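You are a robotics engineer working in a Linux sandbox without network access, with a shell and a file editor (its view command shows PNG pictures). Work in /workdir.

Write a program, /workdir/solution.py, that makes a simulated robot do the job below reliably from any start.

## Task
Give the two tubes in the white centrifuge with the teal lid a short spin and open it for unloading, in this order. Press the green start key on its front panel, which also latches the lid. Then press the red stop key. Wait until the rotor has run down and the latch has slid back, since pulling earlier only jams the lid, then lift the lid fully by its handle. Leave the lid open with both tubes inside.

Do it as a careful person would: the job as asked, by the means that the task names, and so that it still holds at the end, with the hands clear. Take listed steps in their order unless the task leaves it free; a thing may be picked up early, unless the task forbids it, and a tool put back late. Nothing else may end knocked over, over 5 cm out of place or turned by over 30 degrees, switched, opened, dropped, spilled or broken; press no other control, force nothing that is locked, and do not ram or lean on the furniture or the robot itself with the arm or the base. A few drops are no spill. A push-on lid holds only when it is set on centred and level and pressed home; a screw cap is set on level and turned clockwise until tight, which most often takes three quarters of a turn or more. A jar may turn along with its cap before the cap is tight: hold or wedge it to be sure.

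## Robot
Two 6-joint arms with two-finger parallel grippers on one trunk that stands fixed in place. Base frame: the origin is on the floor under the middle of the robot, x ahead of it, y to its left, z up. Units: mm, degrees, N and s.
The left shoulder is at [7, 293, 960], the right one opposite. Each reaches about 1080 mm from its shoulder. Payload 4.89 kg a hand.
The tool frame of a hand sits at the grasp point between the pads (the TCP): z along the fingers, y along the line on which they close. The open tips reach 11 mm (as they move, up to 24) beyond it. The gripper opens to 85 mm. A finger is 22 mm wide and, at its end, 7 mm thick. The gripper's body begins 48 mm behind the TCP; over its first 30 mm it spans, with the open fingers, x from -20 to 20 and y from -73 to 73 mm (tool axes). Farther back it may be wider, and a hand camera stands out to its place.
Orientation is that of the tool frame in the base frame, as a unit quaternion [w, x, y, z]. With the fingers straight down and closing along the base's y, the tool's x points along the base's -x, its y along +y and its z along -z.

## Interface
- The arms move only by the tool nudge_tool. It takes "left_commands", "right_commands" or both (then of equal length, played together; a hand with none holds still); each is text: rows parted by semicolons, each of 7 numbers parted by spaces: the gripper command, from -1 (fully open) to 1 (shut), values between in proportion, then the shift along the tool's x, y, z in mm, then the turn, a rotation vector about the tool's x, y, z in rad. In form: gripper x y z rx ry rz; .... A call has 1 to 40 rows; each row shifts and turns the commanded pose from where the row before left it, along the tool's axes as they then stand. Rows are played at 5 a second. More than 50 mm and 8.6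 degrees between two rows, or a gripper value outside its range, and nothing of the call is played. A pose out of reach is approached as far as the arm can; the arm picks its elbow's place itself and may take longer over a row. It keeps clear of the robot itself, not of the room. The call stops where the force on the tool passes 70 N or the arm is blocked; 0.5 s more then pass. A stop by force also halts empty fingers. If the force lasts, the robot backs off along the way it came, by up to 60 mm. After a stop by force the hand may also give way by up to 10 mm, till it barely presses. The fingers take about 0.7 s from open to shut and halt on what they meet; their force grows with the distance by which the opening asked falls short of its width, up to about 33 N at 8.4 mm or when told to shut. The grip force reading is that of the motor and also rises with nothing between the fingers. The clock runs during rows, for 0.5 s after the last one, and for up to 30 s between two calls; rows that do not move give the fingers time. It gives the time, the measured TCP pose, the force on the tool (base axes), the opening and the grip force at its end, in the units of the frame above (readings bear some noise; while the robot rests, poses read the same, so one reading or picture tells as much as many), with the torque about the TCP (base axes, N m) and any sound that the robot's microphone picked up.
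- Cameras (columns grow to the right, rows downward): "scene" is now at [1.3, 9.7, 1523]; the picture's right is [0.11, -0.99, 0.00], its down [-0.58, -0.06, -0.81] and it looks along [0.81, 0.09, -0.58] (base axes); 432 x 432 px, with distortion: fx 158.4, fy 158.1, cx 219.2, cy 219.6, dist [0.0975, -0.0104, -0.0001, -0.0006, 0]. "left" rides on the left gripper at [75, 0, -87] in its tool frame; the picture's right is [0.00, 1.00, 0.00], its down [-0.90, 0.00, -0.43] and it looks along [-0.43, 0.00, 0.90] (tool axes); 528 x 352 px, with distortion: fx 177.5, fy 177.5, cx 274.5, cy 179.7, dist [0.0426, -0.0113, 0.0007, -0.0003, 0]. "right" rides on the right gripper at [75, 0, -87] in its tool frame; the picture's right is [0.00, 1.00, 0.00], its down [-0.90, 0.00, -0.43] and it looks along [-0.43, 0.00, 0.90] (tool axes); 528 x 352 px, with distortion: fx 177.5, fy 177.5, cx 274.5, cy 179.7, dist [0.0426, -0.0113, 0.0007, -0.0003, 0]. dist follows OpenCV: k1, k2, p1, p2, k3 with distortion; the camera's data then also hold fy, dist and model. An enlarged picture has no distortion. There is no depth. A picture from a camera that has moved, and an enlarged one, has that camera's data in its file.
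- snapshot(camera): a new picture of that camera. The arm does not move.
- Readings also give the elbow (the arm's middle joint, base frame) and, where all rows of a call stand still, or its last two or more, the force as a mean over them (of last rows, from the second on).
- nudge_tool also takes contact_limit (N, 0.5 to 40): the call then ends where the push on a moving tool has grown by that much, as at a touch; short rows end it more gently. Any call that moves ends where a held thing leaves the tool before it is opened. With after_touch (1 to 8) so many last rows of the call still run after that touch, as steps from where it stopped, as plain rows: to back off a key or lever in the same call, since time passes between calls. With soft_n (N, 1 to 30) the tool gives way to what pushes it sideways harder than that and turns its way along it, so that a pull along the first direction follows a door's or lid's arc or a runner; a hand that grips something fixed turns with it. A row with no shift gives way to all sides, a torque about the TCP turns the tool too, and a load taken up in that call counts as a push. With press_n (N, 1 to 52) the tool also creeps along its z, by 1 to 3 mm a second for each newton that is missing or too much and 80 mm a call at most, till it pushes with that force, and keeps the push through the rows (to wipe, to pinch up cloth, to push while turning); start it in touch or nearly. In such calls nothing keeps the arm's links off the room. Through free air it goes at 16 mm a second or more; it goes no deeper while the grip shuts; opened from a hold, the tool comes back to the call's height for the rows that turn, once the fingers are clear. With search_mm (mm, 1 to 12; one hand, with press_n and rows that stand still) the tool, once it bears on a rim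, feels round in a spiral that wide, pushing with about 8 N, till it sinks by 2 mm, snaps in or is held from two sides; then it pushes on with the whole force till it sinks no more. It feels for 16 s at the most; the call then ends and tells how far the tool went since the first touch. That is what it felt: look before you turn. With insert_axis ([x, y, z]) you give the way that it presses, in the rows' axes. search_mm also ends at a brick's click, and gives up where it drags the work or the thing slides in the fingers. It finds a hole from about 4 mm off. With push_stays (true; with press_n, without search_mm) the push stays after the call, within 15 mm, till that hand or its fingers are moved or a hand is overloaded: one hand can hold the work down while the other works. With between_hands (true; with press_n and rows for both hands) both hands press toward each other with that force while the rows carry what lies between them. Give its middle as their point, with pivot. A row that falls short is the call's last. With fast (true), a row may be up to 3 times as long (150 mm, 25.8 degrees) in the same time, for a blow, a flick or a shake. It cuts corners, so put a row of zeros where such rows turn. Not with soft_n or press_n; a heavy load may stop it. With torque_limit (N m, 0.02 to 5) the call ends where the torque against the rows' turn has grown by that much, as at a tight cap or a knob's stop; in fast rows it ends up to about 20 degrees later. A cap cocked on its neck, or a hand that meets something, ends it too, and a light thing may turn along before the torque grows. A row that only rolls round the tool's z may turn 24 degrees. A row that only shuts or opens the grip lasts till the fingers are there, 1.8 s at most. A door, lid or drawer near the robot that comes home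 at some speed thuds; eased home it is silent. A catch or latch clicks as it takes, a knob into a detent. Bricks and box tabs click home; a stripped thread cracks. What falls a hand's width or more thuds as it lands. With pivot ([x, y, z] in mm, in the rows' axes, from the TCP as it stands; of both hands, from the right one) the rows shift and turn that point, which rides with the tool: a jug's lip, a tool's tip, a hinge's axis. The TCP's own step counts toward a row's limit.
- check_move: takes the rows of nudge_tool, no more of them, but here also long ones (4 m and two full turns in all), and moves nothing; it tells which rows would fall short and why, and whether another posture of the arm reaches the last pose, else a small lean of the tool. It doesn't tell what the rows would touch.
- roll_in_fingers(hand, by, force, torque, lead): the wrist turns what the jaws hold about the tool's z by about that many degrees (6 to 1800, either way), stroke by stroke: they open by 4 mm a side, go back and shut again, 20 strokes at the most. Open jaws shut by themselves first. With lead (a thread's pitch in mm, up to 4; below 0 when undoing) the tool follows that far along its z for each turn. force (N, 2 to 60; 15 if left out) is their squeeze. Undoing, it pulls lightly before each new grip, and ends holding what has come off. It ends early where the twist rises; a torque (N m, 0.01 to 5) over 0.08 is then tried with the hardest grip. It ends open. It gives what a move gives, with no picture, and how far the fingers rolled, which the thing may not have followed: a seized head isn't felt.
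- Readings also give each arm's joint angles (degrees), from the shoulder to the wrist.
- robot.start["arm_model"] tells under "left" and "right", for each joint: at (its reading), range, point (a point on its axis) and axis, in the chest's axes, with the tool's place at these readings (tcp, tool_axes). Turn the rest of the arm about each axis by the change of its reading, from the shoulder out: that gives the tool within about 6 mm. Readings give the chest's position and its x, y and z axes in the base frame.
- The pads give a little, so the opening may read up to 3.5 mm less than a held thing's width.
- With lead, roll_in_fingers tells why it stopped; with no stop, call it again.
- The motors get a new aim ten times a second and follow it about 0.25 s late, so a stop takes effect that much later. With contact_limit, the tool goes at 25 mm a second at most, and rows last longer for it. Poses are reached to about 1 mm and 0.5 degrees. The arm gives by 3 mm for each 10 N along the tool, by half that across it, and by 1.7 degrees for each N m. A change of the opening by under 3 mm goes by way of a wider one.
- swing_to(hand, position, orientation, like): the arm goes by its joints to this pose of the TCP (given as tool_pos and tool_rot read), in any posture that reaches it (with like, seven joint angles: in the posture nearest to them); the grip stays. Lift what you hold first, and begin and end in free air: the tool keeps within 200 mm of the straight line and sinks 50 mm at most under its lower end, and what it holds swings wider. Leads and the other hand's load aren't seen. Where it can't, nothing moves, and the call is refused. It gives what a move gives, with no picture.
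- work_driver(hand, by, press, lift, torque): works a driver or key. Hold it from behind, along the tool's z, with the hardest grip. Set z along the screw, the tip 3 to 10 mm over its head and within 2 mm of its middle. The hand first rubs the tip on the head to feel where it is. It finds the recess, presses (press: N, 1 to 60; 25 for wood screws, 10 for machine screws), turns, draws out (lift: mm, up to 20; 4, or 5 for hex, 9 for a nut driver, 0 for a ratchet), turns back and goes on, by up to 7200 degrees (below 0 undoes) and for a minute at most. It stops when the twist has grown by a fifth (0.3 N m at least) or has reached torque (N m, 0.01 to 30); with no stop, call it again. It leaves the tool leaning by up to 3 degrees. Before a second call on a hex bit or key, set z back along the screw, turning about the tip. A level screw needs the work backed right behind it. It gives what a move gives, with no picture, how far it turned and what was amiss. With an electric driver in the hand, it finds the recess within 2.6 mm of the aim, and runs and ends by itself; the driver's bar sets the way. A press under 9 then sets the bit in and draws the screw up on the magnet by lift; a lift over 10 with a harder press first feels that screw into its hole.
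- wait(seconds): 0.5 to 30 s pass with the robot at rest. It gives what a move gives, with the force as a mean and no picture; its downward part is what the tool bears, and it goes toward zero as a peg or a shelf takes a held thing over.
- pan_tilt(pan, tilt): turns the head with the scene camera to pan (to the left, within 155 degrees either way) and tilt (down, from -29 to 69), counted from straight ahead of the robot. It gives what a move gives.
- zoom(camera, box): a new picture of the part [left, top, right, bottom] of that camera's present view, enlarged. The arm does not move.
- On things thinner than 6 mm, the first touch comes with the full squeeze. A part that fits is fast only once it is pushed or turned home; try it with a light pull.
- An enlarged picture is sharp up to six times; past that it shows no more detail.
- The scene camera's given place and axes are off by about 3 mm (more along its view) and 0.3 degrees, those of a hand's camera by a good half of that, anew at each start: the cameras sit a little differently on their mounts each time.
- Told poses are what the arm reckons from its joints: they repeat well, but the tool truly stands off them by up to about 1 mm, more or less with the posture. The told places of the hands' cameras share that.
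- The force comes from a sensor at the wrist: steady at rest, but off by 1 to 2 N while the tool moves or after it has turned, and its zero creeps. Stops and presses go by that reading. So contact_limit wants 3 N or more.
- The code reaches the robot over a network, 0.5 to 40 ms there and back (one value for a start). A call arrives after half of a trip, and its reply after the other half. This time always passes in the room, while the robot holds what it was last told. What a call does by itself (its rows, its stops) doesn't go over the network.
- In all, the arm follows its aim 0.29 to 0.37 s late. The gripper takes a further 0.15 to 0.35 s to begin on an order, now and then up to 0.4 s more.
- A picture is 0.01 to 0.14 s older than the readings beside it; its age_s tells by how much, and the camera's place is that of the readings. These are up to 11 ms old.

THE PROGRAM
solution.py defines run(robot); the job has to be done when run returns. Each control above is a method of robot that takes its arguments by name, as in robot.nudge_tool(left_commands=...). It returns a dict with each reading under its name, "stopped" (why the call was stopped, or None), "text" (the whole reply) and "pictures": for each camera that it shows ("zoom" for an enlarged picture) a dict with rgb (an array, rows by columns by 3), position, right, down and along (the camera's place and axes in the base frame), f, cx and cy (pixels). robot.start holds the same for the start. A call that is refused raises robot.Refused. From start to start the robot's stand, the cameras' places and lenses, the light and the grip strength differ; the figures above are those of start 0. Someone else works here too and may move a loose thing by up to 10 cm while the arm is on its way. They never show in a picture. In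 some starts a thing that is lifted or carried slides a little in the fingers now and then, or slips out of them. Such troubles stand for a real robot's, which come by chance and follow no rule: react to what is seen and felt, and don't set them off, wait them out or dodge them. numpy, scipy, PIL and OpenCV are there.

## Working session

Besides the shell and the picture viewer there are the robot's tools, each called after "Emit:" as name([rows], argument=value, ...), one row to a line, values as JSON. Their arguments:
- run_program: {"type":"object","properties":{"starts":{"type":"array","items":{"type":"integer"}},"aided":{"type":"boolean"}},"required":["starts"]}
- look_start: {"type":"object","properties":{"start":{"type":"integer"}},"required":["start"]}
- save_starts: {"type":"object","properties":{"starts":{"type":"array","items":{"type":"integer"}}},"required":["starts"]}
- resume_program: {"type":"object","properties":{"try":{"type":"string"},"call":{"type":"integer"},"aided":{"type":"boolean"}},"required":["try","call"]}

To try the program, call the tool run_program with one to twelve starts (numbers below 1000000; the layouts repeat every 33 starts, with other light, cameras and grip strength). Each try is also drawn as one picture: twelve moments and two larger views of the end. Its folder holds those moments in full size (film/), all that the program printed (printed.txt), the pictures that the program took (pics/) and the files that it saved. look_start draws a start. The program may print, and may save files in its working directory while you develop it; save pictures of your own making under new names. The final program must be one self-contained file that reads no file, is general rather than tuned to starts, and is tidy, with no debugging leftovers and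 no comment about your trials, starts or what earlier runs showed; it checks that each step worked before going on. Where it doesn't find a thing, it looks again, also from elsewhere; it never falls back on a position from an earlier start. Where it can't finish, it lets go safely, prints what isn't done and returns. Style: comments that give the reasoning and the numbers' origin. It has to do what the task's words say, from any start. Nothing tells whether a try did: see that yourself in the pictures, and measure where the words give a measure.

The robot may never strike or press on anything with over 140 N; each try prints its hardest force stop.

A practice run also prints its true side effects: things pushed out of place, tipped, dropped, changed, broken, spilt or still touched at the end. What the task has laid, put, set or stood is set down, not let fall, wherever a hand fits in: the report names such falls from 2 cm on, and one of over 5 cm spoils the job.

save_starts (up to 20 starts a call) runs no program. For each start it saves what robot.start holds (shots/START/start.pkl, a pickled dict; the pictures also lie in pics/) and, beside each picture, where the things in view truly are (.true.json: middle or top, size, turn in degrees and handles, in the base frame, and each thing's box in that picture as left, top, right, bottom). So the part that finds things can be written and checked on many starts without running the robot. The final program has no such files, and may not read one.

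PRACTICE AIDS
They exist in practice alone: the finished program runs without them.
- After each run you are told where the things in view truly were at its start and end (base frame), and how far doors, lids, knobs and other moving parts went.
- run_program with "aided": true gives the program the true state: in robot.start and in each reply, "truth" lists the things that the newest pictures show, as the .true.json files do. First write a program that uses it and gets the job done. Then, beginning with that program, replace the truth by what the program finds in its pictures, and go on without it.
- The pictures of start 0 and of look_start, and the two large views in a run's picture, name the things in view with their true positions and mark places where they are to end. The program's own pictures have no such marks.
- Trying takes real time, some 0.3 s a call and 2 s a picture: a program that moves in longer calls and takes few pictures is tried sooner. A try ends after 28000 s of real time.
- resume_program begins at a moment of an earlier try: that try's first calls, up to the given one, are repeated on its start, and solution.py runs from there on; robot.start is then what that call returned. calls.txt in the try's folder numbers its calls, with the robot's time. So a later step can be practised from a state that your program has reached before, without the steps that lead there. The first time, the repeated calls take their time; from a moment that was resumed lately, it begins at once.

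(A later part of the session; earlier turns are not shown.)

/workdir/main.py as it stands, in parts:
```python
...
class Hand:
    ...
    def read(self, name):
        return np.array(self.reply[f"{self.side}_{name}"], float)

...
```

```bash
cd /workdir && sed -n '/^class Job/,$p' main.py; awk 'length>100' main.py; python3 -m pyflakes main.py 2>&1 | head
```

```text
class Job:
    def __init__(self, robot):
        self.robot = robot
        self.left, self.right = Hand(robot, "left"), Hand(robot, "right")
        self.machine = None         # the centrifuge's pose in the base frame
        self.views = []             # what that pose rests on
        self.lid_shut = True
        self.gap_free = None        # look of the latch before the start, and while latched
        self.gap_shot = None

    def at(self, *poses):
        """Poses of the centrifuge's frame, in the base frame."""
        return [(place(self.machine, position), self.machine[1] @ axes)
                for position, axes in poses]

    # --- Looking ---
    def snapshot(self, camera):
        picture = self.robot.snapshot(camera=camera)["pictures"][camera]
        return without_cast(picture, self.robot.start["pictures"][camera])

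    def zoom(self, camera, middle, half_width):
        """An enlarged picture round a pixel, shifted where needed to lie inside the view."""
        overview = self.robot.start["pictures"][camera]
        size = np.array(overview["rgb"].shape[1::-1])
        half = min(half_width / size[0], 0.5) * size
        middle = np.clip(middle, half, size - half)
        box = [int(value) for value in (*(middle - half), *(middle + half))]
        return without_cast(self.robot.zoom(camera=camera, box=box)["pictures"]["zoom"], overview)

    def close_up(self, hand, spot, half_width):
        """An enlarged picture by that hand's camera, `half_width` mm round a spot."""
        position, axes = hand.pose()
        right, down, along = (axes @ turn(Y, -CAMERA_TILT) @ turn(Z, 90.0)).T
        camera = dict(self.robot.start["pictures"][hand.side], right=right, down=down,
                      along=along, position=position + axes @ CAMERA)
        spot = place(self.machine, spot)
        scale = camera["f"] / ((spot - camera["position"]) @ along)
        return self.zoom(hand.side, project(camera, spot), half_width * scale)

    def find_in(self, camera):
        for middle, size in teal_patches(self.snapshot(camera))[:3]:
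            # The whole machine lies within about one lid's width of the lid's middle.
            found = recognise(camera, self.zoom(camera, middle, 1.1 * size), self.lid_shut)
            if found:
                self.views, self.machine = [found[0]], found[1]
                return True
        return False

    def find_machine(self):
        """Look with each camera as it stands, then turn the head round the room."""
        if any(self.find_in(camera) for camera in ("scene", "right", "left")):
            return
        for pan, tilt in ((0, 35), (35, 35), (-35, 35), (0, 60), (0, 10)):
            self.robot.pan_tilt(pan=pan, tilt=tilt)
            self.robot.wait(seconds=0.5)
            if self.find_in("scene"):
                return
        raise Setback("no camera shows the centrifuge")

    def refine(self, hand, spot, half_width):
        """Measure the machine again from close by, and sharpen or replace its pose."""
        picture = self.close_up(hand, spot, half_width)
        found = recognise(hand.side, picture, self.lid_shut, self.machine)
        if not found:
            raise Setback(f"the {hand.side} camera does not show the centrifuge where expected")
        view, pose = found
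        # The head camera alone is good to about 10 mm; past 15 the older views are outdated.
        if np.linalg.norm(place(pose, BAR) - place(self.machine, BAR)) > 15.0:
            self.views = []
        self.views.append(view)
        self.machine = fit_pose(self.views, pose)

    def locate(self):
        """Find the machine from afar, then measure it with the right hand before its panel."""
        self.find_machine()
        self.right.opening = 0.0
        self.right.take_post(self.at(BESIDE, PANEL_VIEW))
        self.refine(self.right, PANEL, 140.0)

    def display(self):
        return read_display(self.close_up(self.right, DISPLAY, 70.0), self.machine)

    def latch_gap(self):
        post = self.at(latch_view())
        if np.linalg.norm(self.left.pose()[0] - post[0][0]) > 10.0:
            self.left.take_post(post)
        return latch_gap(self.close_up(self.left, BOLT, 60.0), self.machine)

    def survey(self):
        """A picture of lid and bowl from above."""
        self.left.opening = FULL_OPENING
        self.left.take_post(self.at(SURVEY))
        return self.snapshot("left")

    def lid_angle(self):
        angle = lid_angle(self.survey(), self.machine)
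        if angle is None:
            raise Setback("the lid is not to be seen from above")
        # Small angles are hard to tell from above, but at those the lid falls shut anyway.
        return angle if angle > LID_RESTS / 4 else 0.0

    def await_sign(self, sign, complaint, looks):
        for _ in range(looks):
            if sign():
                return
            self.robot.wait(seconds=1.0)
        raise Setback(complaint)

    # --- The spin ---
    def press(self, key):
        """Push a key home and come straight off it."""
        self.refine(self.right, PANEL, 140.0)
        self.right.travel(self.at(key_pose(key - 9.0 * X)))
        # The way allows for the key's 2 mm, the arm's give and its lag. At 6 mm/s the stop
        # at 8 N comes gently; the last row then backs off.
        push = self.right.rows(self.right.pose(), self.at(key_pose(key + 14.0 * X)), step=1.2)
        back = self.right.rows(*self.at(key_pose(key)), self.at(key_pose(key - 20.0 * X)), 50.0)
        self.right.reply = self.robot.nudge_tool(right_commands="; ".join(push + back),
                                                 contact_limit=8.0, after_touch=1)
        self.right.take_post(self.at(key_pose(key - 20.0 * X), PANEL_VIEW))

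    def spin(self):
        """Start the run and end it with the stop key.

        The looks and the way between the keys make a spin of about 9 s. Left to itself the
        machine would end the run after 15 s and show DONE, and the stop key would do nothing.
        """
        shown = self.display()
        if shown == "stopped" and self.gap_shot is not None:
            return
        if shown != "spinning":
            self.gap_free = self.latch_gap()
            self.press(START_KEY)
            self.await_sign(lambda: self.display() == "spinning",
                            "the display shows no speed after the start key", looks=3)
        self.gap_shot = self.latch_gap()
        self.press(STOP_KEY)
        self.await_sign(lambda: self.display() == "stopped",
                        "the display does not show STOPPED after the stop key", looks=12)

    def await_latch(self):
        self.robot.wait(seconds=2.0)    # the bolt follows the standstill within a second
        # Where the light does not set the bolt off from the gaps, a longer wait has to do;
        # the first, light pull on the handle tests the latch in any case.
        if self.gap_free is None or self.gap_free - self.gap_shot < 0.15:
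            self.robot.wait(seconds=8.0)
            return
        self.await_sign(lambda: self.latch_gap() > (self.gap_free + self.gap_shot) / 2,
                        "the bolt still shows in the latch", looks=10)

    # --- The lid ---
    def steepest_pitch(self, most, poses_at):
        """The steepest pitch, up to `most`, at which the left arm reaches these poses."""
        for pitch in np.arange(most, 50.0, -1.0):
            if self.left.reaches(self.at(*poses_at(pitch))):
                return pitch
        raise Setback("the handle's arc is out of reach")

    def holds_bar(self):
        # The pads give, so the opening may read up to 3.5 less than the bar is thick.
        return abs(self.left.read("grip_width") - 2 * BAR_RADIUS) < 3.5

    def let_go(self):
        """Open only 4 mm a side, as the lid is close behind one finger, and draw back."""
        self.left.set_opening(2 * BAR_RADIUS + 8.0)
        self.left.travel([drawn_back(self.left.pose(), 45.0)], step=10.0)

    def lift_pinched(self, angle, end, pitch):
        """Pinch the bar and carry it along its arc; it turns between the pads."""
        hand = self.left
        hand.opening = 2 * BAR_RADIUS + 16.0
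        hand.take_post(self.at(drawn_back(pinch_pose(angle, pitch), 80.0)))
        if self.lid_shut:
            self.refine(hand, LABEL, 130.0)
        hand.travel(self.at(drawn_back(pinch_pose(angle, pitch), 30.0)), step=15.0)
        hand.travel(self.at(pinch_pose(angle, pitch)), step=5.0, contact_limit=8.0)
        unloaded = hand.read("contact_force")
        hand.set_opening(2 * BAR_RADIUS - 6.0)      # about 20 N of grip; the lid takes 4 N
        if not self.holds_bar():
            raise Setback("the fingers did not close on the handle")
        self.lid_shut = False
        relief = np.zeros(3)
        # The first 3 degrees go slowly, with a pull too light to force a latched lid.
        stretch, step, limit = 3.0, 1.5, 10.0
        while angle < end:
            angles = np.linspace(angle, min(angle + stretch, end), 7)[1:]
            arc = [(position + relief, axes) for position, axes in
                   self.at(*(pinch_pose(each, pitch) for each in angles))]
            arrived = hand.move(arc, step, in_touch=True, contact_limit=limit)
            if not self.holds_bar():
                raise Setback("the handle slipped out of the fingers")
            if not arrived:
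                if angle < LID_RESTS:       # set it down, so that it does not slam when let go
                    way_down = [pinch_pose(each, pitch) for each in np.linspace(angle, 0.0, 12)]
                    hand.move(self.at(*way_down), step=10.0, contact_limit=30.0)
                raise Setback(f"the lid resisted with over {limit:.0f} N")
            angle, stretch, step, limit = angles[-1], 12.0, 10.0, 20.0
            # Give way to whatever pushes across the arc: the arm bends 0.15 mm for each N.
            ahead = self.machine[1] @ turn(Y, angle + 90.0) @ BAR / np.linalg.norm(BAR)
            force = hand.read("contact_force") - unloaded
            relief = np.clip(relief + 0.15 * (force - ahead * (force @ ahead)), -5.0, 5.0)
        self.let_go()

    def lift_hooked(self, angle):
        """Slip one fingertip under the bar and ease the lid on until its stop is felt."""
        hand = self.left
        first = self.steepest_pitch(angle + 4.0, lambda pitch: [
            drawn_back(hook_pose(angle, pitch), 70.0), hook_pose(angle, pitch)])
        last = self.steepest_pitch(first, lambda pitch: [hook_pose(LID_STOP, pitch)])
        # The finger goes in midway between bar and lid: 2.8 degrees (11 mm) short of its seat
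        # when it is parallel to the lid, less as the lid's edge narrows the way.
        entry = hook_pose(angle - 2.8 + 0.06 * (angle - first), first)
        hand.travel(self.at(drawn_back(entry, 70.0), drawn_back(entry, 40.0)), step=15.0)
        near = max(angle, LID_STOP - 4.0)
        arc = [hook_pose(*each) for each in np.linspace((angle, first), (near, last), 14)]
        if hand.move(self.at(entry, *arc), step=5.0, contact_limit=15.0):
            # Half a degree a row, to 4 past the stop: that covers pose error, lag and give.
            arc = [hook_pose(each, last) for each in np.linspace(near, LID_STOP + 4.0, 17)]
            hand.move(self.at(*arc), in_touch=True, contact_limit=6.0)
        hand.travel([drawn_back(hand.pose(), 60.0)], step=10.0)

    def open_lid(self):
        """Open the lid by its handle, in two holds.

        The handle ends up behind the lid, where the arm can point down only so steeply.
        A pinch has to end 10 degrees before the lid lines up with the tool, or the finger's
        linkage meets the lid's edge. The stiff hinge then holds the lid while the hand
        changes to a hook, which clears the edge for another 45 degrees.
        """
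        self.park(self.right)
        pitch = self.steepest_pitch(80.0, lambda each: [
            pinch_pose(0.0, each), pinch_pose(each - 10.0, each),
            drawn_back(pinch_pose(each - 10.0, each), 45.0)])
        change = pitch - 10.0
        angle = 0.0 if self.lid_shut else self.lid_angle()
        if angle < change - 5.0:
            self.lift_pinched(angle, change, pitch)
            angle = self.lid_angle()
        if change - 5.0 <= angle < FULLY_OPEN:
            self.lift_hooked(angle)
            angle = self.lid_angle()
        if angle < FULLY_OPEN:
            raise Setback(f"the lid stands at only {angle:.0f} degrees")

    def check_tubes(self):
        if not tubes_inside(self.survey(), self.machine):
            raise Setback("the rotor does not show two tubes")

    # --- The whole ---
    def park(self, hand):
        """Let go, back out along the fingers and return to where the hand began."""
        if np.linalg.norm(hand.pose()[0] - hand.home[0]) < 10.0:
            return
        if hand is self.right:
            hand.travel([drawn_back(hand.pose(), 20.0), *self.at(BESIDE), hand.home])
            return
        if hand.opening < 2 * BAR_RADIUS:
            self.let_go()
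        # The lid sweeps 255 round its hinge and the fingertips want 30 more. They point
        # at the hinge only roughly, so they go back by half as much again as they are inside.
        local = (hand.pose()[0] - self.machine[0]) @ self.machine[1]
        inside = 285.0 - np.hypot(local[0], local[2])
        if inside > 0.0:
            hand.move([drawn_back(hand.pose(), 1.5 * inside)], step=10.0)
        hand.travel([hand.home])

    def clear_hands(self):
        for hand in (self.left, self.right):
            try:
                self.park(hand)
            except (Setback, self.robot.Refused) as trouble:
                print(f"The {hand.side} hand did not get back to its rest: {trouble}")

    def attempt(self, step):
        """Do a step; after a setback, clear the hands, find the machine anew and repeat it."""
        for count in range(TRIES):
            try:
                if count or self.machine is None:
                    self.locate()
                step()
                return True
            except (Setback, self.robot.Refused) as trouble:
                print(f"Setback: {trouble}")
                self.clear_hands()
        return False


def run(robot):
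    job = Job(robot)
    steps = [("start and stop the spin", job.spin), ("wait for the latch", job.await_latch),
             ("open the lid fully", job.open_lid), ("see both tubes inside", job.check_tubes)]
    for index, (_, step) in enumerate(steps):
        if not job.attempt(step):
            print("Not done: " + ", ".join(name for name, _ in steps[index:]) + ".")
            return
    job.clear_hands()
    print("Done: the tubes are spun and the lid is open.")
python3.13: No module named pyflakes
```

```bash
cd /workdir && cat main.py
```

```text
"""Give the tubes in the centrifuge a short spin and open its lid for unloading.

The head camera finds the machine by its teal lid and its pair of keys; the hand cameras
then refine its pose on the edges of the front panel and of the lid's label. The right hand
presses the keys, which lie on its side of the panel, and reads the display. The left hand
watches the latch and then opens the lid by its handle.

Lengths are in mm, angles in degrees, forces in N.
"""
import cv2
import numpy as np
from scipy.optimize import least_squares
from scipy.spatial.transform import Rotation

# ---------------------------------------------------------------------------------------
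# The centrifuge's own dimensions, measured on rectified close-up pictures. Its frame has
# the origin in the middle of the lid's hinge: x to the rear, y to the left, z up.
# ---------------------------------------------------------------------------------------
X, Y, Z = np.eye(3)
START_KEY = np.array([-280.0, -35.0, -84.0])    # middles of the key faces (32 x 24)
STOP_KEY = np.array([-280.0, -78.0, -84.0])
PANEL = np.array([-275.5, 0.0, -74.5])          # teal rectangle on the white front
PANEL_HALF = (105.0, 45.0)                      # along y, along z
DISPLAY = np.array([-277.0, 44.0, -84.0])
DISPLAY_HALF = (48.0, 14.0)
LABEL = np.array([-144.7, 0.0, 12.0])           # white rectangle on the shut lid
LABEL_HALF = (55.2, 15.3)                       # along y, along x
LID_CORNERS = np.array([[x, y, z] for x in (-249.0, -12.0) for y in (-107.0, 107.0)
                        for z in (-2.0, 10.0)])     # 2 inside, since the edges are rounded
LID_RESTS = 40.0                                # from here up, the stiff hinge bears the lid
LID_STOP = 95.0                                 # the hinge's travel
FULLY_OPEN = LID_STOP - 2.5                     # as a picture tells it, within 1.5 degrees
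BAR = np.array([-231.0, 0.0, 41.0])             # middle of the handle's round bar, lid shut
BAR_RADIUS = 5.0
BOLT = np.array([-241.0, -65.0, -21.0])         # where the bolt crosses the lid's tongue
ROTOR = np.array([-126.0, 0.0, -15.0])          # the rotor's axis, level with the tube caps
TUBE_CIRCLE = 60.0

# The gripper, in the tool frame, from the robot's data: fingers 22 wide and 7 thick, whose
# tips lie 11 beyond the TCP when open and 24 when shut.
FULL_OPENING = 85.0
SHUT_TIP = np.array([-11.0, 0.0, 24.0])         # the edge that leads when pressing a key
HOOK_TIP = np.array([-11.0, -42.5, 11.0])       # leading corner of the open, upper pad
CAMERA = np.array([75.0, 0.0, -87.0])
CAMERA_TILT = 25.5                              # of its view against the tool's z

TRIES = 3                                       # for each step of the job


class Setback(Exception):
    """A step did not work out; the text says what was seen or felt."""


# ---------------------------------------------------------------------------------------
# Geometry. A pose is a pair (position, rotation matrix).
# ---------------------------------------------------------------------------------------
def turn(axis, degrees):
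    return Rotation.from_rotvec(np.radians(degrees) * axis).as_matrix()


def place(pose, points):
    """Points of a frame, expressed in the frame that its pose is given in."""
    return pose[0] + np.asarray(points, float) @ pose[1].T


def pitched(pitch):
    """Tool pointing forward and down by `pitch`, closing sideways, camera underneath."""
    return turn(Y, 90.0 + pitch)


def across_bar(pitch, lean):
    """Tool closing across the handle's bar, camera on the right.

    It points down by `pitch` and leans along the bar by `lean`, which brings the wrist
    nearer to the left shoulder and so saves reach.
    """
    return pitched(pitch) @ turn(Z, -90.0) @ turn(Y, lean)


def drawn_back(pose, distance):
    return pose[0] - distance * pose[1][:, 2], pose[1]


# Tool poses in the centrifuge's frame.
def key_pose(tip):
    """Shut fingertips at `tip`. At 35 degrees the wrist stays about 100 over the bench."""
    axes = pitched(35.0)
    return tip - axes @ SHUT_TIP, axes


def latch_view():
    """Camera 260 from the bolt, on the 55 degree sight line through the latch slot."""
    axes = pitched(55.0 + CAMERA_TILT)
    return BOLT - 260.0 * pitched(55.0)[:, 2] - axes @ CAMERA, axes


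def pinch_pose(angle, pitch):
    """The bar between the pads, 12 from their tips, so that these clear the lid's top."""
    return drawn_back((turn(Y, angle) @ BAR, across_bar(pitch, 20.0)), 12.0)


def hook_pose(angle, pitch):
    """Open hand astride the lid's edge, the back of its upper fingertip under the bar.

    The pad's corner runs 10 inside the bar's arc: deep enough not to slip off, yet so
    shallow that the linkage clears the lid's edge until the lid is 35 degrees past the tool.
    """
    axes = across_bar(pitch, 30.0)
    return turn(Y, angle) @ (BAR + [8.5, 10.0, -9.5]) - axes @ HOOK_TIP, axes


PANEL_VIEW = key_pose(START_KEY + [-50.0, 0.0, 55.0])   # the fingers hide no key or display
BESIDE = key_pose(np.array([-350.0, -230.0, 60.0]))     # the right hand's way in and out
SURVEY = np.array([-170.0, 90.0, 330.0]), across_bar(65.0, 30.0)    # over the lid's sweep


# ---------------------------------------------------------------------------------------
# Pictures
# ---------------------------------------------------------------------------------------
def camera_axes(picture):
    return np.column_stack([picture["right"], picture["down"], picture["along"]])


def lens(picture):
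    matrix = np.array([[picture["f"], 0.0, picture["cx"]],
                       [0.0, picture.get("fy", picture["f"]), picture["cy"]],
                       [0.0, 0.0, 1.0]])
    return matrix, np.asarray(picture.get("dist", np.zeros(5)), float)


def project(picture, points):
    """Pixels of base-frame points."""
    local = (np.asarray(points, float) - picture["position"]) @ camera_axes(picture)
    flat = local[..., :2] / np.maximum(local[..., 2:], 1.0)
    x, y = flat[..., 0], flat[..., 1]
    matrix, (k1, k2, p1, p2, k3) = lens(picture)
    r2 = np.minimum(x * x + y * y, 4.0)     # the polynomial folds back outside the picture
    radial = 1.0 + r2 * (k1 + r2 * (k2 + r2 * k3))
    bent = np.stack([x * radial + 2 * p1 * x * y + p2 * (r2 + 2 * x * x),
                     y * radial + 2 * p2 * x * y + p1 * (r2 + 2 * y * y)], axis=-1)
    return bent * np.diag(matrix)[:2] + matrix[:2, 2]


def sight_lines(picture, pixels):
    """Directions through these pixels, in the camera's own axes."""
    pixels = np.asarray(pixels, float).reshape(-1, 1, 2)
    flat = cv2.undistortPoints(pixels, *lens(picture)).reshape(-1, 2)
    return np.column_stack([flat, np.ones(len(flat))])


def colours_at(picture, points):
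    """Colours of a grid of base-frame points; black outside the picture."""
    pixels = project(picture, points).astype(np.float32)
    return cv2.remap(picture["rgb"].astype(np.float32), pixels, None, cv2.INTER_LINEAR)


def grid(middle, across, down, half, step):
    """A plane patch of points, as rows by columns by 3."""
    u, v = (np.arange(-h, h + step / 2, step) for h in half)
    return middle + u[None, :, None] * across + v[:, None, None] * down


def without_cast(picture, overview):
    """Take out a camera's colour cast, as its overview of the mostly grey room shows it."""
    room = overview["rgb"].reshape(-1, 3) + 1.0
    cast = np.median(room / room.mean(axis=1, keepdims=True), axis=0)
    return dict(picture, rgb=(picture["rgb"] / cast).astype(np.float32))


# Colours are told by channel ratios, which outlast changes of brightness. Red and blue are
# 0.55 and 1.1 times the green in the machine's teal, 0.55 and 0.6 times in the start key;
# the stop key has over twice as much red as green or blue. The limits lie about midway.
def is_teal(rgb):
    r, g, b = np.moveaxis(np.asarray(rgb, float), -1, 0)
    return (r < 0.78 * g - 3) & (b > 0.85 * g) & (b < 1.5 * g)


def is_red(rgb):
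    r, g, b = np.moveaxis(np.asarray(rgb, float), -1, 0)
    return r > 1.4 * np.maximum(g, b) + 10


def is_green(rgb):
    r, g, b = np.moveaxis(np.asarray(rgb, float), -1, 0)
    return g > 1.15 * np.maximum(r, b) + 5


def blobs(mask, least_area):
    """(middle, area) of the convex hull of each patch, largest first."""
    contours, _ = cv2.findContours(mask.astype(np.uint8), cv2.RETR_EXTERNAL,
                                   cv2.CHAIN_APPROX_SIMPLE)
    moments = [cv2.moments(cv2.convexHull(contour)) for contour in contours]
    found = [(np.array([m["m10"], m["m01"]]) / m["m00"], m["m00"])
             for m in moments if m["m00"] >= least_area]
    return sorted(found, key=lambda blob: -blob[1])


def teal_patches(picture):
    """(middle, size) in pixels of what may be the centrifuge, the likeliest first.

    The arms have pale blue caps; the machine's teal is deeper, with much less red in it.
    """
    rgb = cv2.blur(picture["rgb"], (3, 3)).astype(float)
    count, labels, stats, middles = cv2.connectedComponentsWithStats(
        is_teal(rgb).astype(np.uint8))
    redness = rgb[..., 0] / (rgb[..., 1] + 1.0)
    patches = [i for i in range(1, count) if stats[i, cv2.CC_STAT_AREA] >= 250]
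    patches.sort(key=lambda i: np.median(redness[labels == i]))
    return [(middles[i], stats[i, 2:4].max()) for i in patches]


def poses_from_keys(picture):
    """Rough poses of the machine, one for each green patch with a like red one beside it.

    The keys are level with each other and a known way apart, which fixes range and heading.
    """
    rgb = cv2.blur(picture["rgb"], (3, 3))
    for green, green_area in blobs(is_green(rgb), 60)[:4]:
        for red, red_area in blobs(is_red(rgb), 60)[:4]:
            if not (0.5 < red_area / green_area < 2.0
                    and np.linalg.norm(red - green) < 4.0 * np.sqrt(red_area)):
                continue
            lines = sight_lines(picture, [green, red]) @ camera_axes(picture).T
            lines /= np.abs(lines[:, 2:])
            left = lines[0] - lines[1]
            drop = np.linalg.norm(START_KEY - STOP_KEY) / np.linalg.norm(left)
            axes = turn(Z, np.degrees(np.arctan2(-left[0], left[1])))
            yield picture["position"] + drop * lines[0] - axes @ START_KEY, axes


def borders(lid_shut):
    """Spots on the machine's teal-and-white borders: (spot, along, toward the white)."""
    rectangles = [(PANEL, Y, Z, PANEL_HALF, 1.0)]
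    if lid_shut:
        rectangles.append((LABEL, Y, X, LABEL_HALF, -1.0))
    for middle, u, v, (half_u, half_v), white_side in rectangles:
        for along, out, length, width in ((u, v, half_u, half_v), (v, u, half_v, half_u)):
            for sign in (-1.0, 1.0):
                for shift in np.linspace(-0.75, 0.75, 8) * length:
                    yield (middle + sign * width * out + shift * along, along,
                           sign * white_side * out)


class View:
    """The border spots that one picture shows within `search` mm of their expected places."""

    def __init__(self, camera, picture, pose, search, lid_shut):
        self.camera, self.picture = camera, picture
        step, flank = 0.25, 8       # a border has 2 mm of teal before it and white after it
        spots, directions, pixels = [], [], []
        for spot, along, white in borders(lid_shut):
            strip = grid(spot, white, along, (search + 2 * flank * step, 1.5), step)
            profile = colours_at(picture, place(pose, strip)).mean(axis=0)
            red, teal = profile[:, 0], is_teal(profile)
            rise = np.convolve(red, np.r_[np.ones(flank), 0.0, -np.ones(flank)], "same") / flank
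            inner = np.arange(2 * flank, len(red) - 2 * flank)
            inner = inner[teal[inner - 2 * flank]]
            if len(inner) < 3:
                continue
            best = inner[np.argmax(rise[inner])]
            if best not in (inner[0], inner[-1]) and rise[best] > 0.6 * red[best - 2 * flank] + 10:
                spots.append(spot)
                directions.append(along)
                pixels.append(project(picture, place(pose, strip[:, best].mean(axis=0))))
        self.spots, self.directions = np.array(spots), np.array(directions)
        self.usable = len(spots) >= 18      # more than two sides of a rectangle
        self.lines = sight_lines(picture, pixels) if self.usable else None

    def misses(self, pose, mount=np.zeros(6)):
        """By how many mm each sight line misses its border, the camera being off by `mount`."""
        axes = camera_axes(self.picture)
        lines = Rotation.from_rotvec(np.radians(mount[3:])).apply(self.lines) @ axes.T
        normals = np.cross(lines, self.directions @ pose[1].T)
        normals /= np.linalg.norm(normals, axis=1, keepdims=True)
        eye = self.picture["position"] + axes @ mount[:3]
        return np.sum((place(pose, self.spots) - eye) * normals, axis=1)


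def fit_pose(views, pose):
    """Position and heading of the upright machine that suit these views best.

    Each camera's mounting error is fitted along, held near zero by its stated size: 3 mm
    (more along the view) and 0.3 degrees for the head, a good half of that for a hand.
    """
    cameras = sorted({view.camera for view in views})
    spread = np.array([[3.0, 3.0, 5.0, 0.3, 0.3, 0.3]]) * [
        [1.0 if camera == "scene" else 0.55] for camera in cameras]

    def unpack(values):
        return ((pose[0] + values[:3], turn(Z, values[3]) @ pose[1]),
                dict(zip(cameras, values[4:].reshape(-1, 6) * spread)))

    def errors(values):
        trial, mounts = unpack(values)
        # Spots of one picture share the arm's own error of 1 mm, so each counts only half.
        return np.concatenate([values[4:]] + [0.5 * view.misses(trial, mounts[view.camera])
                                              for view in views])

    return unpack(least_squares(errors, np.zeros(4 + spread.size), loss="soft_l1").x)[0]


def match(camera, picture, pose, lid_shut):
    """Lock on to the machine near `pose`: (view, pose) by this picture alone, or None."""
    for search in (10.0, 5.0, 3.0):
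        view = View(camera, picture, pose, search, lid_shut)
        if not view.usable:
            return None
        pose = fit_pose([view], pose)
    # A camera that sits a whole degree askew leaves up to 1.5 mm across the machine.
    return (view, pose) if np.median(np.abs(view.misses(pose))) < 1.5 else None


def recognise(camera, picture, lid_shut, *expected):
    """The first match from a pair of keys in the picture, or else from the expected pose."""
    matches = (match(camera, picture, guess, lid_shut)
               for guess in (*poses_from_keys(picture), *expected))
    return next(filter(None, matches), None)


def read_display(picture, pose):
    """'ready', 'spinning' (a speed in rpm), 'stopped', 'done', or None if none of these."""
    step = 0.25
    red = colours_at(picture, place(pose, grid(DISPLAY, -Y, -Z, DISPLAY_HALF, step)))[..., 0]
< truncated lines 325-455 >
... ".join(rows)})
        return "every row is in reach" in reply["text"]


# ---------------------------------------------------------------------------------------
# The job
# ---------------------------------------------------------------------------------------
class Job:
    def __init__(self, robot):
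        self.robot = robot
        self.left, self.right = Hand(robot, "left"), Hand(robot, "right")
        self.machine = None         # the centrifuge's pose in the base frame
        self.views = []             # what that pose rests on
        self.lid_shut = True
        self.gap_free = None        # look of the latch before the start, and while latched
        self.gap_shot = None

    def at(self, *poses):
        """Poses of the centrifuge's frame, in the base frame."""
        return [(place(self.machine, position), self.machine[1] @ axes)
                for position, axes in poses]

    # --- Looking ---
    def snapshot(self, camera):
        picture = self.robot.snapshot(camera=camera)["pictures"][camera]
        return without_cast(picture, self.robot.start["pictures"][camera])

    def zoom(self, camera, middle, half_width):
        """An enlarged picture round a pixel, shifted where needed to lie inside the view."""
        overview = self.robot.start["pictures"][camera]
        size = np.array(overview["rgb"].shape[1::-1])
        half = min(half_width / size[0], 0.5) * size
        middle = np.clip(middle, half, size - half)
        box = [int(value) for value in (*(middle - half), *(middle + half))]
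        return without_cast(self.robot.zoom(camera=camera, box=box)["pictures"]["zoom"], overview)

    def close_up(self, hand, spot, half_width):
        """An enlarged picture by that hand's camera, `half_width` mm round a spot."""
        position, axes = hand.pose()
        right, down, along = (axes @ turn(Y, -CAMERA_TILT) @ turn(Z, 90.0)).T
        camera = dict(self.robot.start["pictures"][hand.side], right=right, down=down,
                      along=along, position=position + axes @ CAMERA)
        spot = place(self.machine, spot)
        scale = camera["f"] / ((spot - camera["position"]) @ along)
        return self.zoom(hand.side, project(camera, spot), half_width * scale)

    def find_in(self, camera):
        for middle, size in teal_patches(self.snapshot(camera))[:3]:
            # The whole machine lies within about one lid's width of the lid's middle.
            found = recognise(camera, self.zoom(camera, middle, 1.1 * size), self.lid_shut)
            if found:
                self.views, self.machine = [found[0]], found[1]
                return True
        return False

    def find_machine(self):
        """Look with each camera as it stands, then turn the head round the room."""
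        if any(self.find_in(camera) for camera in ("scene", "right", "left")):
            return
        for pan, tilt in ((0, 35), (35, 35), (-35, 35), (0, 60), (0, 10)):
            self.robot.pan_tilt(pan=pan, tilt=tilt)
            self.robot.wait(seconds=0.5)
            if self.find_in("scene"):
                return
        raise Setback("no camera shows the centrifuge")

    def refine(self, hand, spot, half_width):
        """Measure the machine again from close by, and sharpen or replace its pose."""
        picture = self.close_up(hand, spot, half_width)
        found = recognise(hand.side, picture, self.lid_shut, self.machine)
        if not found:
            raise Setback(f"the {hand.side} camera does not show the centrifuge where expected")
        view, pose = found
        # The head camera alone is good to about 10 mm; past 15 the older views are outdated.
        if np.linalg.norm(place(pose, BAR) - place(self.machine, BAR)) > 15.0:
            self.views = []
        self.views.append(view)
        self.machine = fit_pose(self.views, pose)

    def locate(self):
        """Find the machine from afar, then measure it with the right hand before its panel."""
        self.find_machine()
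        self.right.opening = 0.0
        self.right.take_post(self.at(BESIDE, PANEL_VIEW))
        self.refine(self.right, PANEL, 140.0)

    def display(self):
        return read_display(self.close_up(self.right, DISPLAY, 70.0), self.machine)

    def latch_gap(self):
        post = self.at(latch_view())
        if np.linalg.norm(self.left.pose()[0] - post[0][0]) > 10.0:
            self.left.take_post(post)
        return latch_gap(self.close_up(self.left, BOLT, 60.0), self.machine)

    def survey(self):
        """A picture of lid and bowl from above."""
        self.left.opening = FULL_OPENING
        self.left.take_post(self.at(SURVEY))
        return self.snapshot("left")

    def lid_angle(self):
        angle = lid_angle(self.survey(), self.machine)
        if angle is None:
            raise Setback("the lid is not to be seen from above")
        # Small angles are hard to tell from above, but at those the lid falls shut anyway.
        return angle if angle > LID_RESTS / 4 else 0.0

    def await_sign(self, sign, complaint, looks):
        for _ in range(looks):
            if sign():
                return
            self.robot.wait(seconds=1.0)
        raise Setback(complaint)

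    # --- The spin ---
    def press(self, key):
        """Push a key home and come straight off it."""
        self.refine(self.right, PANEL, 140.0)
        self.right.travel(self.at(key_pose(key - 9.0 * X)))
        # The way allows for the key's 2 mm, the arm's give and its lag. At 6 mm/s the stop
        # at 8 N comes gently; the last row then backs off.
        push = self.right.rows(self.right.pose(), self.at(key_pose(key + 14.0 * X)), step=1.2)
        back = self.right.rows(*self.at(key_pose(key)), self.at(key_pose(key - 20.0 * X)), 50.0)
        self.right.reply = self.robot.nudge_tool(right_commands="; ".join(push + back),
                                                 contact_limit=8.0, after_touch=1)
        self.right.take_post(self.at(key_pose(key - 20.0 * X), PANEL_VIEW))

    def spin(self):
        """Start the run and end it with the stop key.

        The looks and the way between the keys make a spin of about 9 s. Left to itself the
        machine would end the run after 15 s and show DONE, and the stop key would do nothing.
        """
        shown = self.display()
        if shown == "stopped" and self.gap_shot is not None:
            return
        if shown != "spinning":
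            self.gap_free = self.latch_gap()
            self.press(START_KEY)
            self.await_sign(lambda: self.display() == "spinning",
                            "the display shows no speed after the start key", looks=3)
        self.gap_shot = self.latch_gap()
        self.press(STOP_KEY)
        self.await_sign(lambda: self.display() == "stopped",
                        "the display does not show STOPPED after the stop key", looks=12)

    def await_latch(self):
        self.robot.wait(seconds=2.0)    # the bolt follows the standstill within a second
        # Where the light does not set the bolt off from the gaps, a longer wait has to do;
        # the first, light pull on the handle tests the latch in any case.
        if self.gap_free is None or self.gap_free - self.gap_shot < 0.15:
            self.robot.wait(seconds=8.0)
            return
        self.await_sign(lambda: self.latch_gap() > (self.gap_free + self.gap_shot) / 2,
                        "the bolt still shows in the latch", looks=10)

    # --- The lid ---
    def steepest_pitch(self, most, poses_at):
        """The steepest pitch, up to `most`, at which the left arm reaches these poses."""
        for pitch in np.arange(most, 50.0, -1.0):
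            if self.left.reaches(self.at(*poses_at(pitch))):
                return pitch
        raise Setback("the handle's arc is out of reach")

    def holds_bar(self):
        # The pads give, so the opening may read up to 3.5 less than the bar is thick.
        return abs(self.left.read("grip_width") - 2 * BAR_RADIUS) < 3.5

    def let_go(self):
        """Open only 4 mm a side, as the lid is close behind one finger, and draw back."""
        self.left.set_opening(2 * BAR_RADIUS + 8.0)
        self.left.travel([drawn_back(self.left.pose(), 45.0)], step=10.0)

    def lift_pinched(self, angle, end, pitch):
        """Pinch the bar and carry it along its arc; it turns between the pads."""
        hand = self.left
        hand.opening = 2 * BAR_RADIUS + 16.0
        hand.take_post(self.at(drawn_back(pinch_pose(angle, pitch), 80.0)))
        if self.lid_shut:
            self.refine(hand, LABEL, 130.0)
        hand.travel(self.at(drawn_back(pinch_pose(angle, pitch), 30.0)), step=15.0)
        hand.travel(self.at(pinch_pose(angle, pitch)), step=5.0, contact_limit=8.0)
        unloaded = hand.read("contact_force")
        hand.set_opening(2 * BAR_RADIUS - 6.0)      # about 20 N of grip; the lid takes 4 N
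        if not self.holds_bar():
            raise Setback("the fingers did not close on the handle")
        self.lid_shut = False
        relief = np.zeros(3)
        # The first 3 degrees go slowly, with a pull too light to force a latched lid.
        stretch, step, limit = 3.0, 1.5, 10.0
        while angle < end:
            angles = np.linspace(angle, min(angle + stretch, end), 7)[1:]
            arc = [(position + relief, axes) for position, axes in
                   self.at(*(pinch_pose(each, pitch) for each in angles))]
            arrived = hand.move(arc, step, in_touch=True, contact_limit=limit)
            if not self.holds_bar():
                raise Setback("the handle slipped out of the fingers")
            if not arrived:
                if angle < LID_RESTS:       # set it down, so that it does not slam when let go
                    way_down = [pinch_pose(each, pitch) for each in np.linspace(angle, 0.0, 12)]
                    hand.move(self.at(*way_down), step=10.0, contact_limit=30.0)
                raise Setback(f"the lid resisted with over {limit:.0f} N")
            angle, stretch, step, limit = angles[-1], 12.0, 10.0, 20.0
            # Give way to whatever pushes across the arc: the arm bends 0.15 mm for each N.
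            ahead = self.machine[1] @ turn(Y, angle + 90.0) @ BAR / np.linalg.norm(BAR)
            force = hand.read("contact_force") - unloaded
            relief = np.clip(relief + 0.15 * (force - ahead * (force @ ahead)), -5.0, 5.0)
        self.let_go()

    def lift_hooked(self, angle):
        """Slip one fingertip under the bar and ease the lid on until its stop is felt."""
        hand = self.left
        first = self.steepest_pitch(angle + 4.0, lambda pitch: [
            drawn_back(hook_pose(angle, pitch), 70.0), hook_pose(angle, pitch)])
        last = self.steepest_pitch(first, lambda pitch: [hook_pose(LID_STOP, pitch)])
        # The finger goes in midway between bar and lid: 2.8 degrees (11 mm) short of its seat
        # when it is parallel to the lid, less as the lid's edge narrows the way.
        entry = hook_pose(angle - 2.8 + 0.06 * (angle - first), first)
        hand.travel(self.at(drawn_back(entry, 70.0), drawn_back(entry, 40.0)), step=15.0)
        near = max(angle, LID_STOP - 4.0)
        arc = [hook_pose(*each) for each in np.linspace((angle, first), (near, last), 14)]
        if hand.move(self.at(entry, *arc), step=5.0, contact_limit=15.0):
            # Half a degree a row, to 4 past the stop: that covers pose error, lag and give.
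            arc = [hook_pose(each, last) for each in np.linspace(near, LID_STOP + 4.0, 17)]
            hand.move(self.at(*arc), in_touch=True, contact_limit=6.0)
        hand.travel([drawn_back(hand.pose(), 60.0)], step=10.0)

    def open_lid(self):
        """Open the lid by its handle, in two holds.

        The handle ends up behind the lid, where the arm can point down only so steeply.
        A pinch has to end 10 degrees before the lid lines up with the tool, or the finger's
        linkage meets the lid's edge. The stiff hinge then holds the lid while the hand
        changes to a hook, which clears the edge for another 45 degrees.
        """
        self.park(self.right)
        pitch = self.steepest_pitch(80.0, lambda each: [
            pinch_pose(0.0, each), pinch_pose(each - 10.0, each),
            drawn_back(pinch_pose(each - 10.0, each), 45.0)])
        change = pitch - 10.0
        angle = 0.0 if self.lid_shut else self.lid_angle()
        if angle < change - 5.0:
            self.lift_pinched(angle, change, pitch)
            angle = self.lid_angle()
        if change - 5.0 <= angle < FULLY_OPEN:
            self.lift_hooked(angle)
            angle = self.lid_angle()
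        if angle < FULLY_OPEN:
            raise Setback(f"the lid stands at only {angle:.0f} degrees")

    def check_tubes(self):
        if not tubes_inside(self.survey(), self.machine):
            raise Setback("the rotor does not show two tubes")

    # --- The whole ---
    def park(self, hand):
        """Let go, back out along the fingers and return to where the hand began."""
        if np.linalg.norm(hand.pose()[0] - hand.home[0]) < 10.0:
            return
        if hand is self.right:
            hand.travel([drawn_back(hand.pose(), 20.0), *self.at(BESIDE), hand.home])
            return
        if hand.opening < 2 * BAR_RADIUS:
            self.let_go()
        # The lid sweeps 255 round its hinge and the fingertips want 30 more. They point
        # at the hinge only roughly, so they go back by half as much again as they are inside.
        local = (hand.pose()[0] - self.machine[0]) @ self.machine[1]
        inside = 285.0 - np.hypot(local[0], local[2])
        if inside > 0.0:
            hand.move([drawn_back(hand.pose(), 1.5 * inside)], step=10.0)
        hand.travel([hand.home])

    def clear_hands(self):
        for hand in (self.left, self.right):
            try:
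                self.park(hand)
            except (Setback, self.robot.Refused) as trouble:
                print(f"The {hand.side} hand did not get back to its rest: {trouble}")

    def attempt(self, step):
        """Do a step; after a setback, clear the hands, find the machine anew and repeat it."""
        for count in range(TRIES):
            try:
                if count or self.machine is None:
                    self.locate()
                step()
                return True
            except (Setback, self.robot.Refused) as trouble:
                print(f"Setback: {trouble}")
                self.clear_hands()
        return False


def run(robot):
    job = Job(robot)
    steps = [("start and stop the spin", job.spin), ("wait for the latch", job.await_latch),
             ("open the lid fully", job.open_lid), ("see both tubes inside", job.check_tubes)]
    for index, (_, step) in enumerate(steps):
        if not job.attempt(step):
            print("Not done: " + ", ".join(name for name, _ in steps[index:]) + ".")
            return
    job.clear_hands()
    print("Done: the tubes are spun and the lid is open.")
```

```bash
cd /workdir && ls && cat dbg.py show.sh summ.py; ls runs | tail -30
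```

```text
cal.py
cal2.py
clr.py
dbg.py
dev.py
e1.py
e2.py
e3.py
e4.py
e5.py
e6.py
e7.py
e8.py
ed.py
k2.py
kin.py
lib.py
m1.py
main.py
main_v1.py
main_v2.py
main_v3.py
main_v4.py
pics
runs
sheet.py
shots
show.sh
solution.py
start0
summ.py
t1.py
t2.py
t3.py
t4.py
t5.py
tab.py


# ---- development logging ----
_run = run
class _Log:
    def __init__(s, r): s.r = r; s.start = r.start; s.Refused = r.Refused; s.n = 0
    def __getattr__(s, name):
        f = getattr(s.r, name)
        def g(**kw):
            s.n += 1
            r = f(**kw)
            if name == 'nudge_tool':
                h = 'left' if 'left_commands' in kw else 'right'
                ex = [l for l in r['text'].split('\n') if not l.startswith(('left_','right_','chest','head','time_s','right joints allow','left joints allow'))]
                print(s.n, 't', r['time_s'], h, len(kw[h+'_commands'].split(';')), kw.get('contact_limit'), r[h+'_tool_pos'], 'F', r[h+'_contact_force'], 'w', r[h+'_grip_width'], r[h+'_gripper_force'], 'q', np.round(r[h+'_joint angles']).astype(int).tolist(), 'stop', r['stopped'], ex, [t['now'] for t in r.get('truth', []) if 'now' in t])
            elif name != 'check_move':
                print(s.n, name, kw)
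            return r
        return g
def _wrap(name):
    f = globals()[name]
    def g(*a, **k):
        v = f(*a, **k)
        if name == 'fit_pose':
            if len(a[0]) > 1: print('   fused', np.round(v[0], 1), 'bar-', np.round(place(v, BAR) - BAR, 1), round(np.degrees(v[1][1, 0]), 2))
        elif name == 'match':
            print('   match', a[0], v and (len(v[0].spots), np.round(place(v[1], BAR) - BAR, 1), round(np.degrees(v[1][1][1, 0]), 2), np.median(np.abs(v[0].misses(v[1]))).round(2)))
        else: print('  ', name, v)
        return v
    globals()[name] = g
for _n in ('fit_pose', 'match', 'read_display', 'latch_gap', 'lid_angle', 'tubes_inside'): _wrap(_n)
_sp = Job.steepest_pitch
def _sp2(self, *a):
    v = _sp(self, *a); print('   pitch', v); return v
Job.steepest_pitch = _sp2
def run(robot):
    import contextlib, io
    b = io.StringIO()
    try:
        with contextlib.redirect_stdout(b): _run(_Log(robot))
    finally:
        open('log.txt', 'w').write(b.getvalue())
        print('\n'.join(l for l in b.getvalue().split('\n') if l[:1].isalpha()))
#!/bin/bash
# show.sh dir pattern
sed -e 's/stopped in row \([0-9]*\) ([a-z ]*): the force on the tool changed by as much as was asked; the commanded pose now lies on the row.s line, as far along as the tool got/TOUCH \1/g' -e 's/stop None \[\] \[\]//' $1/log.txt | grep -v "wait {\|zoom {\|snapshot {" | cut -c1-220
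import sys,re,glob,numpy as np
from cal2 import truth
for d in sorted(sum((glob.glob(f'runs/{a}_start*') for a in sys.argv[1:]),[]),key=lambda d:(d[:8],int(d.split('start')[1]))):
    s=int(d.split('start')[1]); L=open(d+'/log.txt').read()
    sp=re.findall(r'match (\w)\w+ (?:\((\d+)|None)',L)
    f=re.findall(r'bar- \[([^\]]*)\] (\S+)',L)
    e=np.array(f[-1][0].split(),float)-truth(s)[0] if f else None
    ck=[float(x) for x in re.findall(r't (\S+) right.*click',L)]
    rows=re.findall(r'touch in row (\d+); it went on from row (\d+)',L)
    Fm=max([np.linalg.norm(eval(x)) for x in re.findall(r'left .* F (\[[^\]]*\])',L)] or [0])
    stops=re.findall(r'(\w+) (\d+) (\S+) \[.*stop stopped in row (\d+)',L)
    print(s,' '.join(a+b for a,b in sp),'err',e.round(1),'spin',np.diff(ck).round(1),[a+'/'+b for a,b in rows],'gap',[round(float(x),2) for x in re.findall(r'latch_gap (\S+)',L)],''.join(x[:2] for x in re.findall(r'read_display (\S+)',L)),'pitch',' '.join(re.findall(r'pitch (\S+)',L)),'ang',' '.join(re.findall(r'lid_angle (\S+)',L)),'F',round(Fm),[f'{c}:{d_}/{b}' for a,b,c,d_ in stops],'reach!'*('out of reach' in L),set(re.findall(r"heard: ([^']*)",L))-{'click'} or '',L.count('Setback') or '')
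009_start2
010_start2
011_start3
011_start4
011_start5
012_start10
012_start11
012_start3
012_start4
012_start5
012_start6
012_start7
012_start8
012_start9
016_start6
016_start7
017_start0
017_start12
017_start3
017_start33
017_start36
017_start4
017_start45
017_start5
017_start52
017_start6
017_start60
017_start8
018_start11
018_start9
```

```bash
cd /workdir && sed -n 318,460p main.py
```

```text
def read_display(picture, pose):
    """'ready', 'spinning' (a speed in rpm), 'stopped', 'done', or None if none of these."""
    step = 0.25
    red = colours_at(picture, place(pose, grid(DISPLAY, -Y, -Z, DISPLAY_HALF, step)))[..., 0]
    dark, bright = np.percentile(red, [30, 95])
    if bright - dark < 60:
        return None
    ink = red > (dark + bright) / 2     # the letters' cyan glow has no red in it
    columns = np.flatnonzero(ink.any(axis=0))
    quarter = max(1, len(columns) // 4)
    head, tail = (np.flatnonzero(ink[:, part].any(axis=1))
                  for part in (columns[:quarter], columns[-quarter:]))
    # The small letters of "rpm" are a quarter lower than the digits before them.
    if tail[0] - head[0] > 0.13 * (head[-1] - head[0]):
        return "spinning"
    # DONE has two closed loops (D, O), READY three (R, A, D), STOPPED four (O, P, P, D).
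    paper = np.pad(~ink, 1, constant_values=True).astype(np.uint8)
    areas = cv2.connectedComponentsWithStats(paper, connectivity=4)[2][1:, cv2.CC_STAT_AREA]
    loops = int(np.sum(areas * step ** 2 > 2.0)) - 1
    return {2: "done", 3: "ready", 4: "stopped"}.get(loops)


def latch_gap(picture, pose):
    """How dark (0 to 1) the two 2 mm gaps beside the lid's tongue are.

    They are nearly black while the latch is back; the bright bolt fills them when it is shot.
    """
    step = 0.2
    patch = grid(BOLT, Y, pitched(55.0)[:, 0], (18.0, 9.0), step)
    green = colours_at(picture, place(pose, patch))[..., 1]
    green = cv2.blur(green, (5, 13))                        # 1 x 2.6 mm fits inside a gap
    filled = cv2.morphologyEx(green, cv2.MORPH_CLOSE, np.ones((1, 27), np.uint8))
    return float(np.max((filled - green) / (filled + 5.0)))


def lid_angle(picture, pose):
    """The opening at which the lid's outline best covers the teal in the picture, or None."""
    teal = is_teal(cv2.blur(picture["rgb"], (3, 3)))
    # Handle, label, glare and fingers hide some teal, so other colours cost only a little.
    worth = np.where(teal, 1.0, -0.4)
    # Points along all edges, since the lens bends them.
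    frame = np.concatenate([np.linspace(a, b, 5) for a in LID_CORNERS for b in LID_CORNERS
                            if np.sum(a != b) == 1])
    angles, scores = np.arange(0.0, 105.0, 0.5), []
    for angle in angles:
        pixels = project(picture, place(pose, frame @ turn(Y, angle).T))
        outline = np.zeros(teal.shape, np.uint8)
        cv2.fillConvexPoly(outline, cv2.convexHull(np.round(pixels).astype(np.int32)), 1)
        scores.append(worth[outline > 0].sum())
    return float(angles[np.argmax(scores)]) if max(scores) > 300 else None


def tubes_inside(picture, pose):
    """Whether two bright caps stand opposite each other in the dark bowl."""
    def brightness(middle, half):
        patch = grid(middle, X, Y, (half, half), 1.0)
        return np.median(colours_at(picture, place(pose, patch)).max(axis=-1))

    ring = np.array([brightness(ROTOR + TUBE_CIRCLE * turn(Z, angle) @ X, 6.0)
                     for angle in range(0, 360, 5)])
    return ring.reshape(2, -1).min(axis=0).max() > 1.5 * np.median(ring) + 30


# ---------------------------------------------------------------------------------------
# Motion
# ---------------------------------------------------------------------------------------
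class Hand:
    """One arm, moved through poses in the base frame."""

    def __init__(self, robot, side):
        self.robot, self.side = robot, side
        self.reply = robot.start
        self.home = self.aim = self.pose()
        self.opening = FULL_OPENING

    def read(self, name):
        return np.array(self.reply[f"{self.side}_{name}"], float)

    def pose(self):
        w, x, y, z = self.read("tool_rot")
        return self.read("tool_pos"), Rotation.from_quat([x, y, z, w]).as_matrix()

    def rows(self, start, poses, step, swing=7.5):
        """Rows of at most `step` mm and `swing` degrees that lead through the poses."""
        grip = 1.0 - 2.0 * self.opening / FULL_OPENING
        (position, axes), rows = start, []
        for goal, goal_axes in poses:
            rotation = Rotation.from_matrix(axes.T @ goal_axes).as_rotvec()
            count = 1 + int(max(np.linalg.norm(goal - position) / step,
                                np.degrees(np.linalg.norm(rotation)) / swing))
            for _ in range(count):
                row = [grip, *(axes.T @ (goal - position) / count), *(rotation / count)]
                rows.append(" ".join(f"{value:.5f}" for value in row))
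                axes = axes @ Rotation.from_rotvec(rotation / count).as_matrix()
            position = goal
        return rows

    def move(self, poses, step=35.0, in_touch=False, **options):
        """Go through the poses; tell whether it got there without a stop.

        In touch the arm is bent off its aim, so the rows then count from the aim and not
        from the reading; otherwise the push would grow from call to call.
        """
        rows = self.rows(self.aim if in_touch else self.pose(), poses, step)
        for first in range(0, len(rows), 40):
            commands = {f"{self.side}_commands": "; ".join(rows[first:first + 40])}
            self.reply = self.robot.nudge_tool(**commands, **options)
            if self.reply["stopped"]:
                self.aim = self.pose()
                return False
        self.aim = poses[-1]
        return True

    def travel(self, poses, step=35.0, **options):
        """A move through free air, which has to arrive."""
        if not self.move(poses, step, **options):
            raise Setback(f"the {self.side} hand was stopped: {self.reply['stopped']}")
        if np.linalg.norm(self.pose()[0] - poses[-1][0]) > 6.0:
            raise Setback(f"the {self.side} hand fell short of its goal")

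    def take_post(self, poses):
        """Travel and come to rest, since a picture is older than the camera's told place."""
        self.travel(poses)
        self.reply = self.robot.wait(seconds=0.5)

    def set_opening(self, opening):
        """Move the fingers alone; three rows cover the gripper's delay."""
        self.opening = opening
        self.move([self.aim] * 3, in_touch=True)

    def reaches(self, poses):
        """Whether the arm reaches these poses with 8 mm to spare, so never at full stretch."""
        farther = [(position + 8.0 * X, axes) for position, axes in poses]
        rows = self.rows(self.pose(), farther, step=1000.0, swing=180.0)
        reply = self.robot.check_move(**{f"{self.side}_commands": "; ".join(rows)})
        return "every row is in reach" in reply["text"]


# ---------------------------------------------------------------------------------------
# The job
# ---------------------------------------------------------------------------------------
```

```bash
cd /workdir && cp main.py main_v5.py && python3 - <<'E'
s=open('main.py').read()
def rep(a,b):
    global s
    assert s.count(a)==1,(a,s.count(a))
    s=s.replace(a,b)
rep("make a spin of about 9 s.","make a spin of about 8 s.")
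rep("# the bolt follows the standstill within a second","# the bolt slides back about 2 s after the stop key")
rep("""    shallow that the linkage clears the lid's edge until the lid is 35 degrees past the tool.
""","""    shallow that the linkage clears the lid's edge until the lid is 35 degrees past the tool.
    It takes the bar 10 left of its middle, which is that much nearer to the left shoulder.
""")
rep("        self.lid_shut = True\n","        self.lid_shut = True        # known to be, as long as no hand has held the handle\n")
open('main.py','w').write(s)
E
awk 'length>100' main.py; python3 -m py_compile main.py && cp main.py solution.py && grep -n -i "trial\|start [0-9]\|debug\|earlier\|truth\|open(" solution.py; wc -l solution.py
```

```text
295:        trial, mounts = unpack(values)
297:        return np.concatenate([values[4:]] + [0.5 * view.misses(trial, mounts[view.camera])
758 solution.py
```

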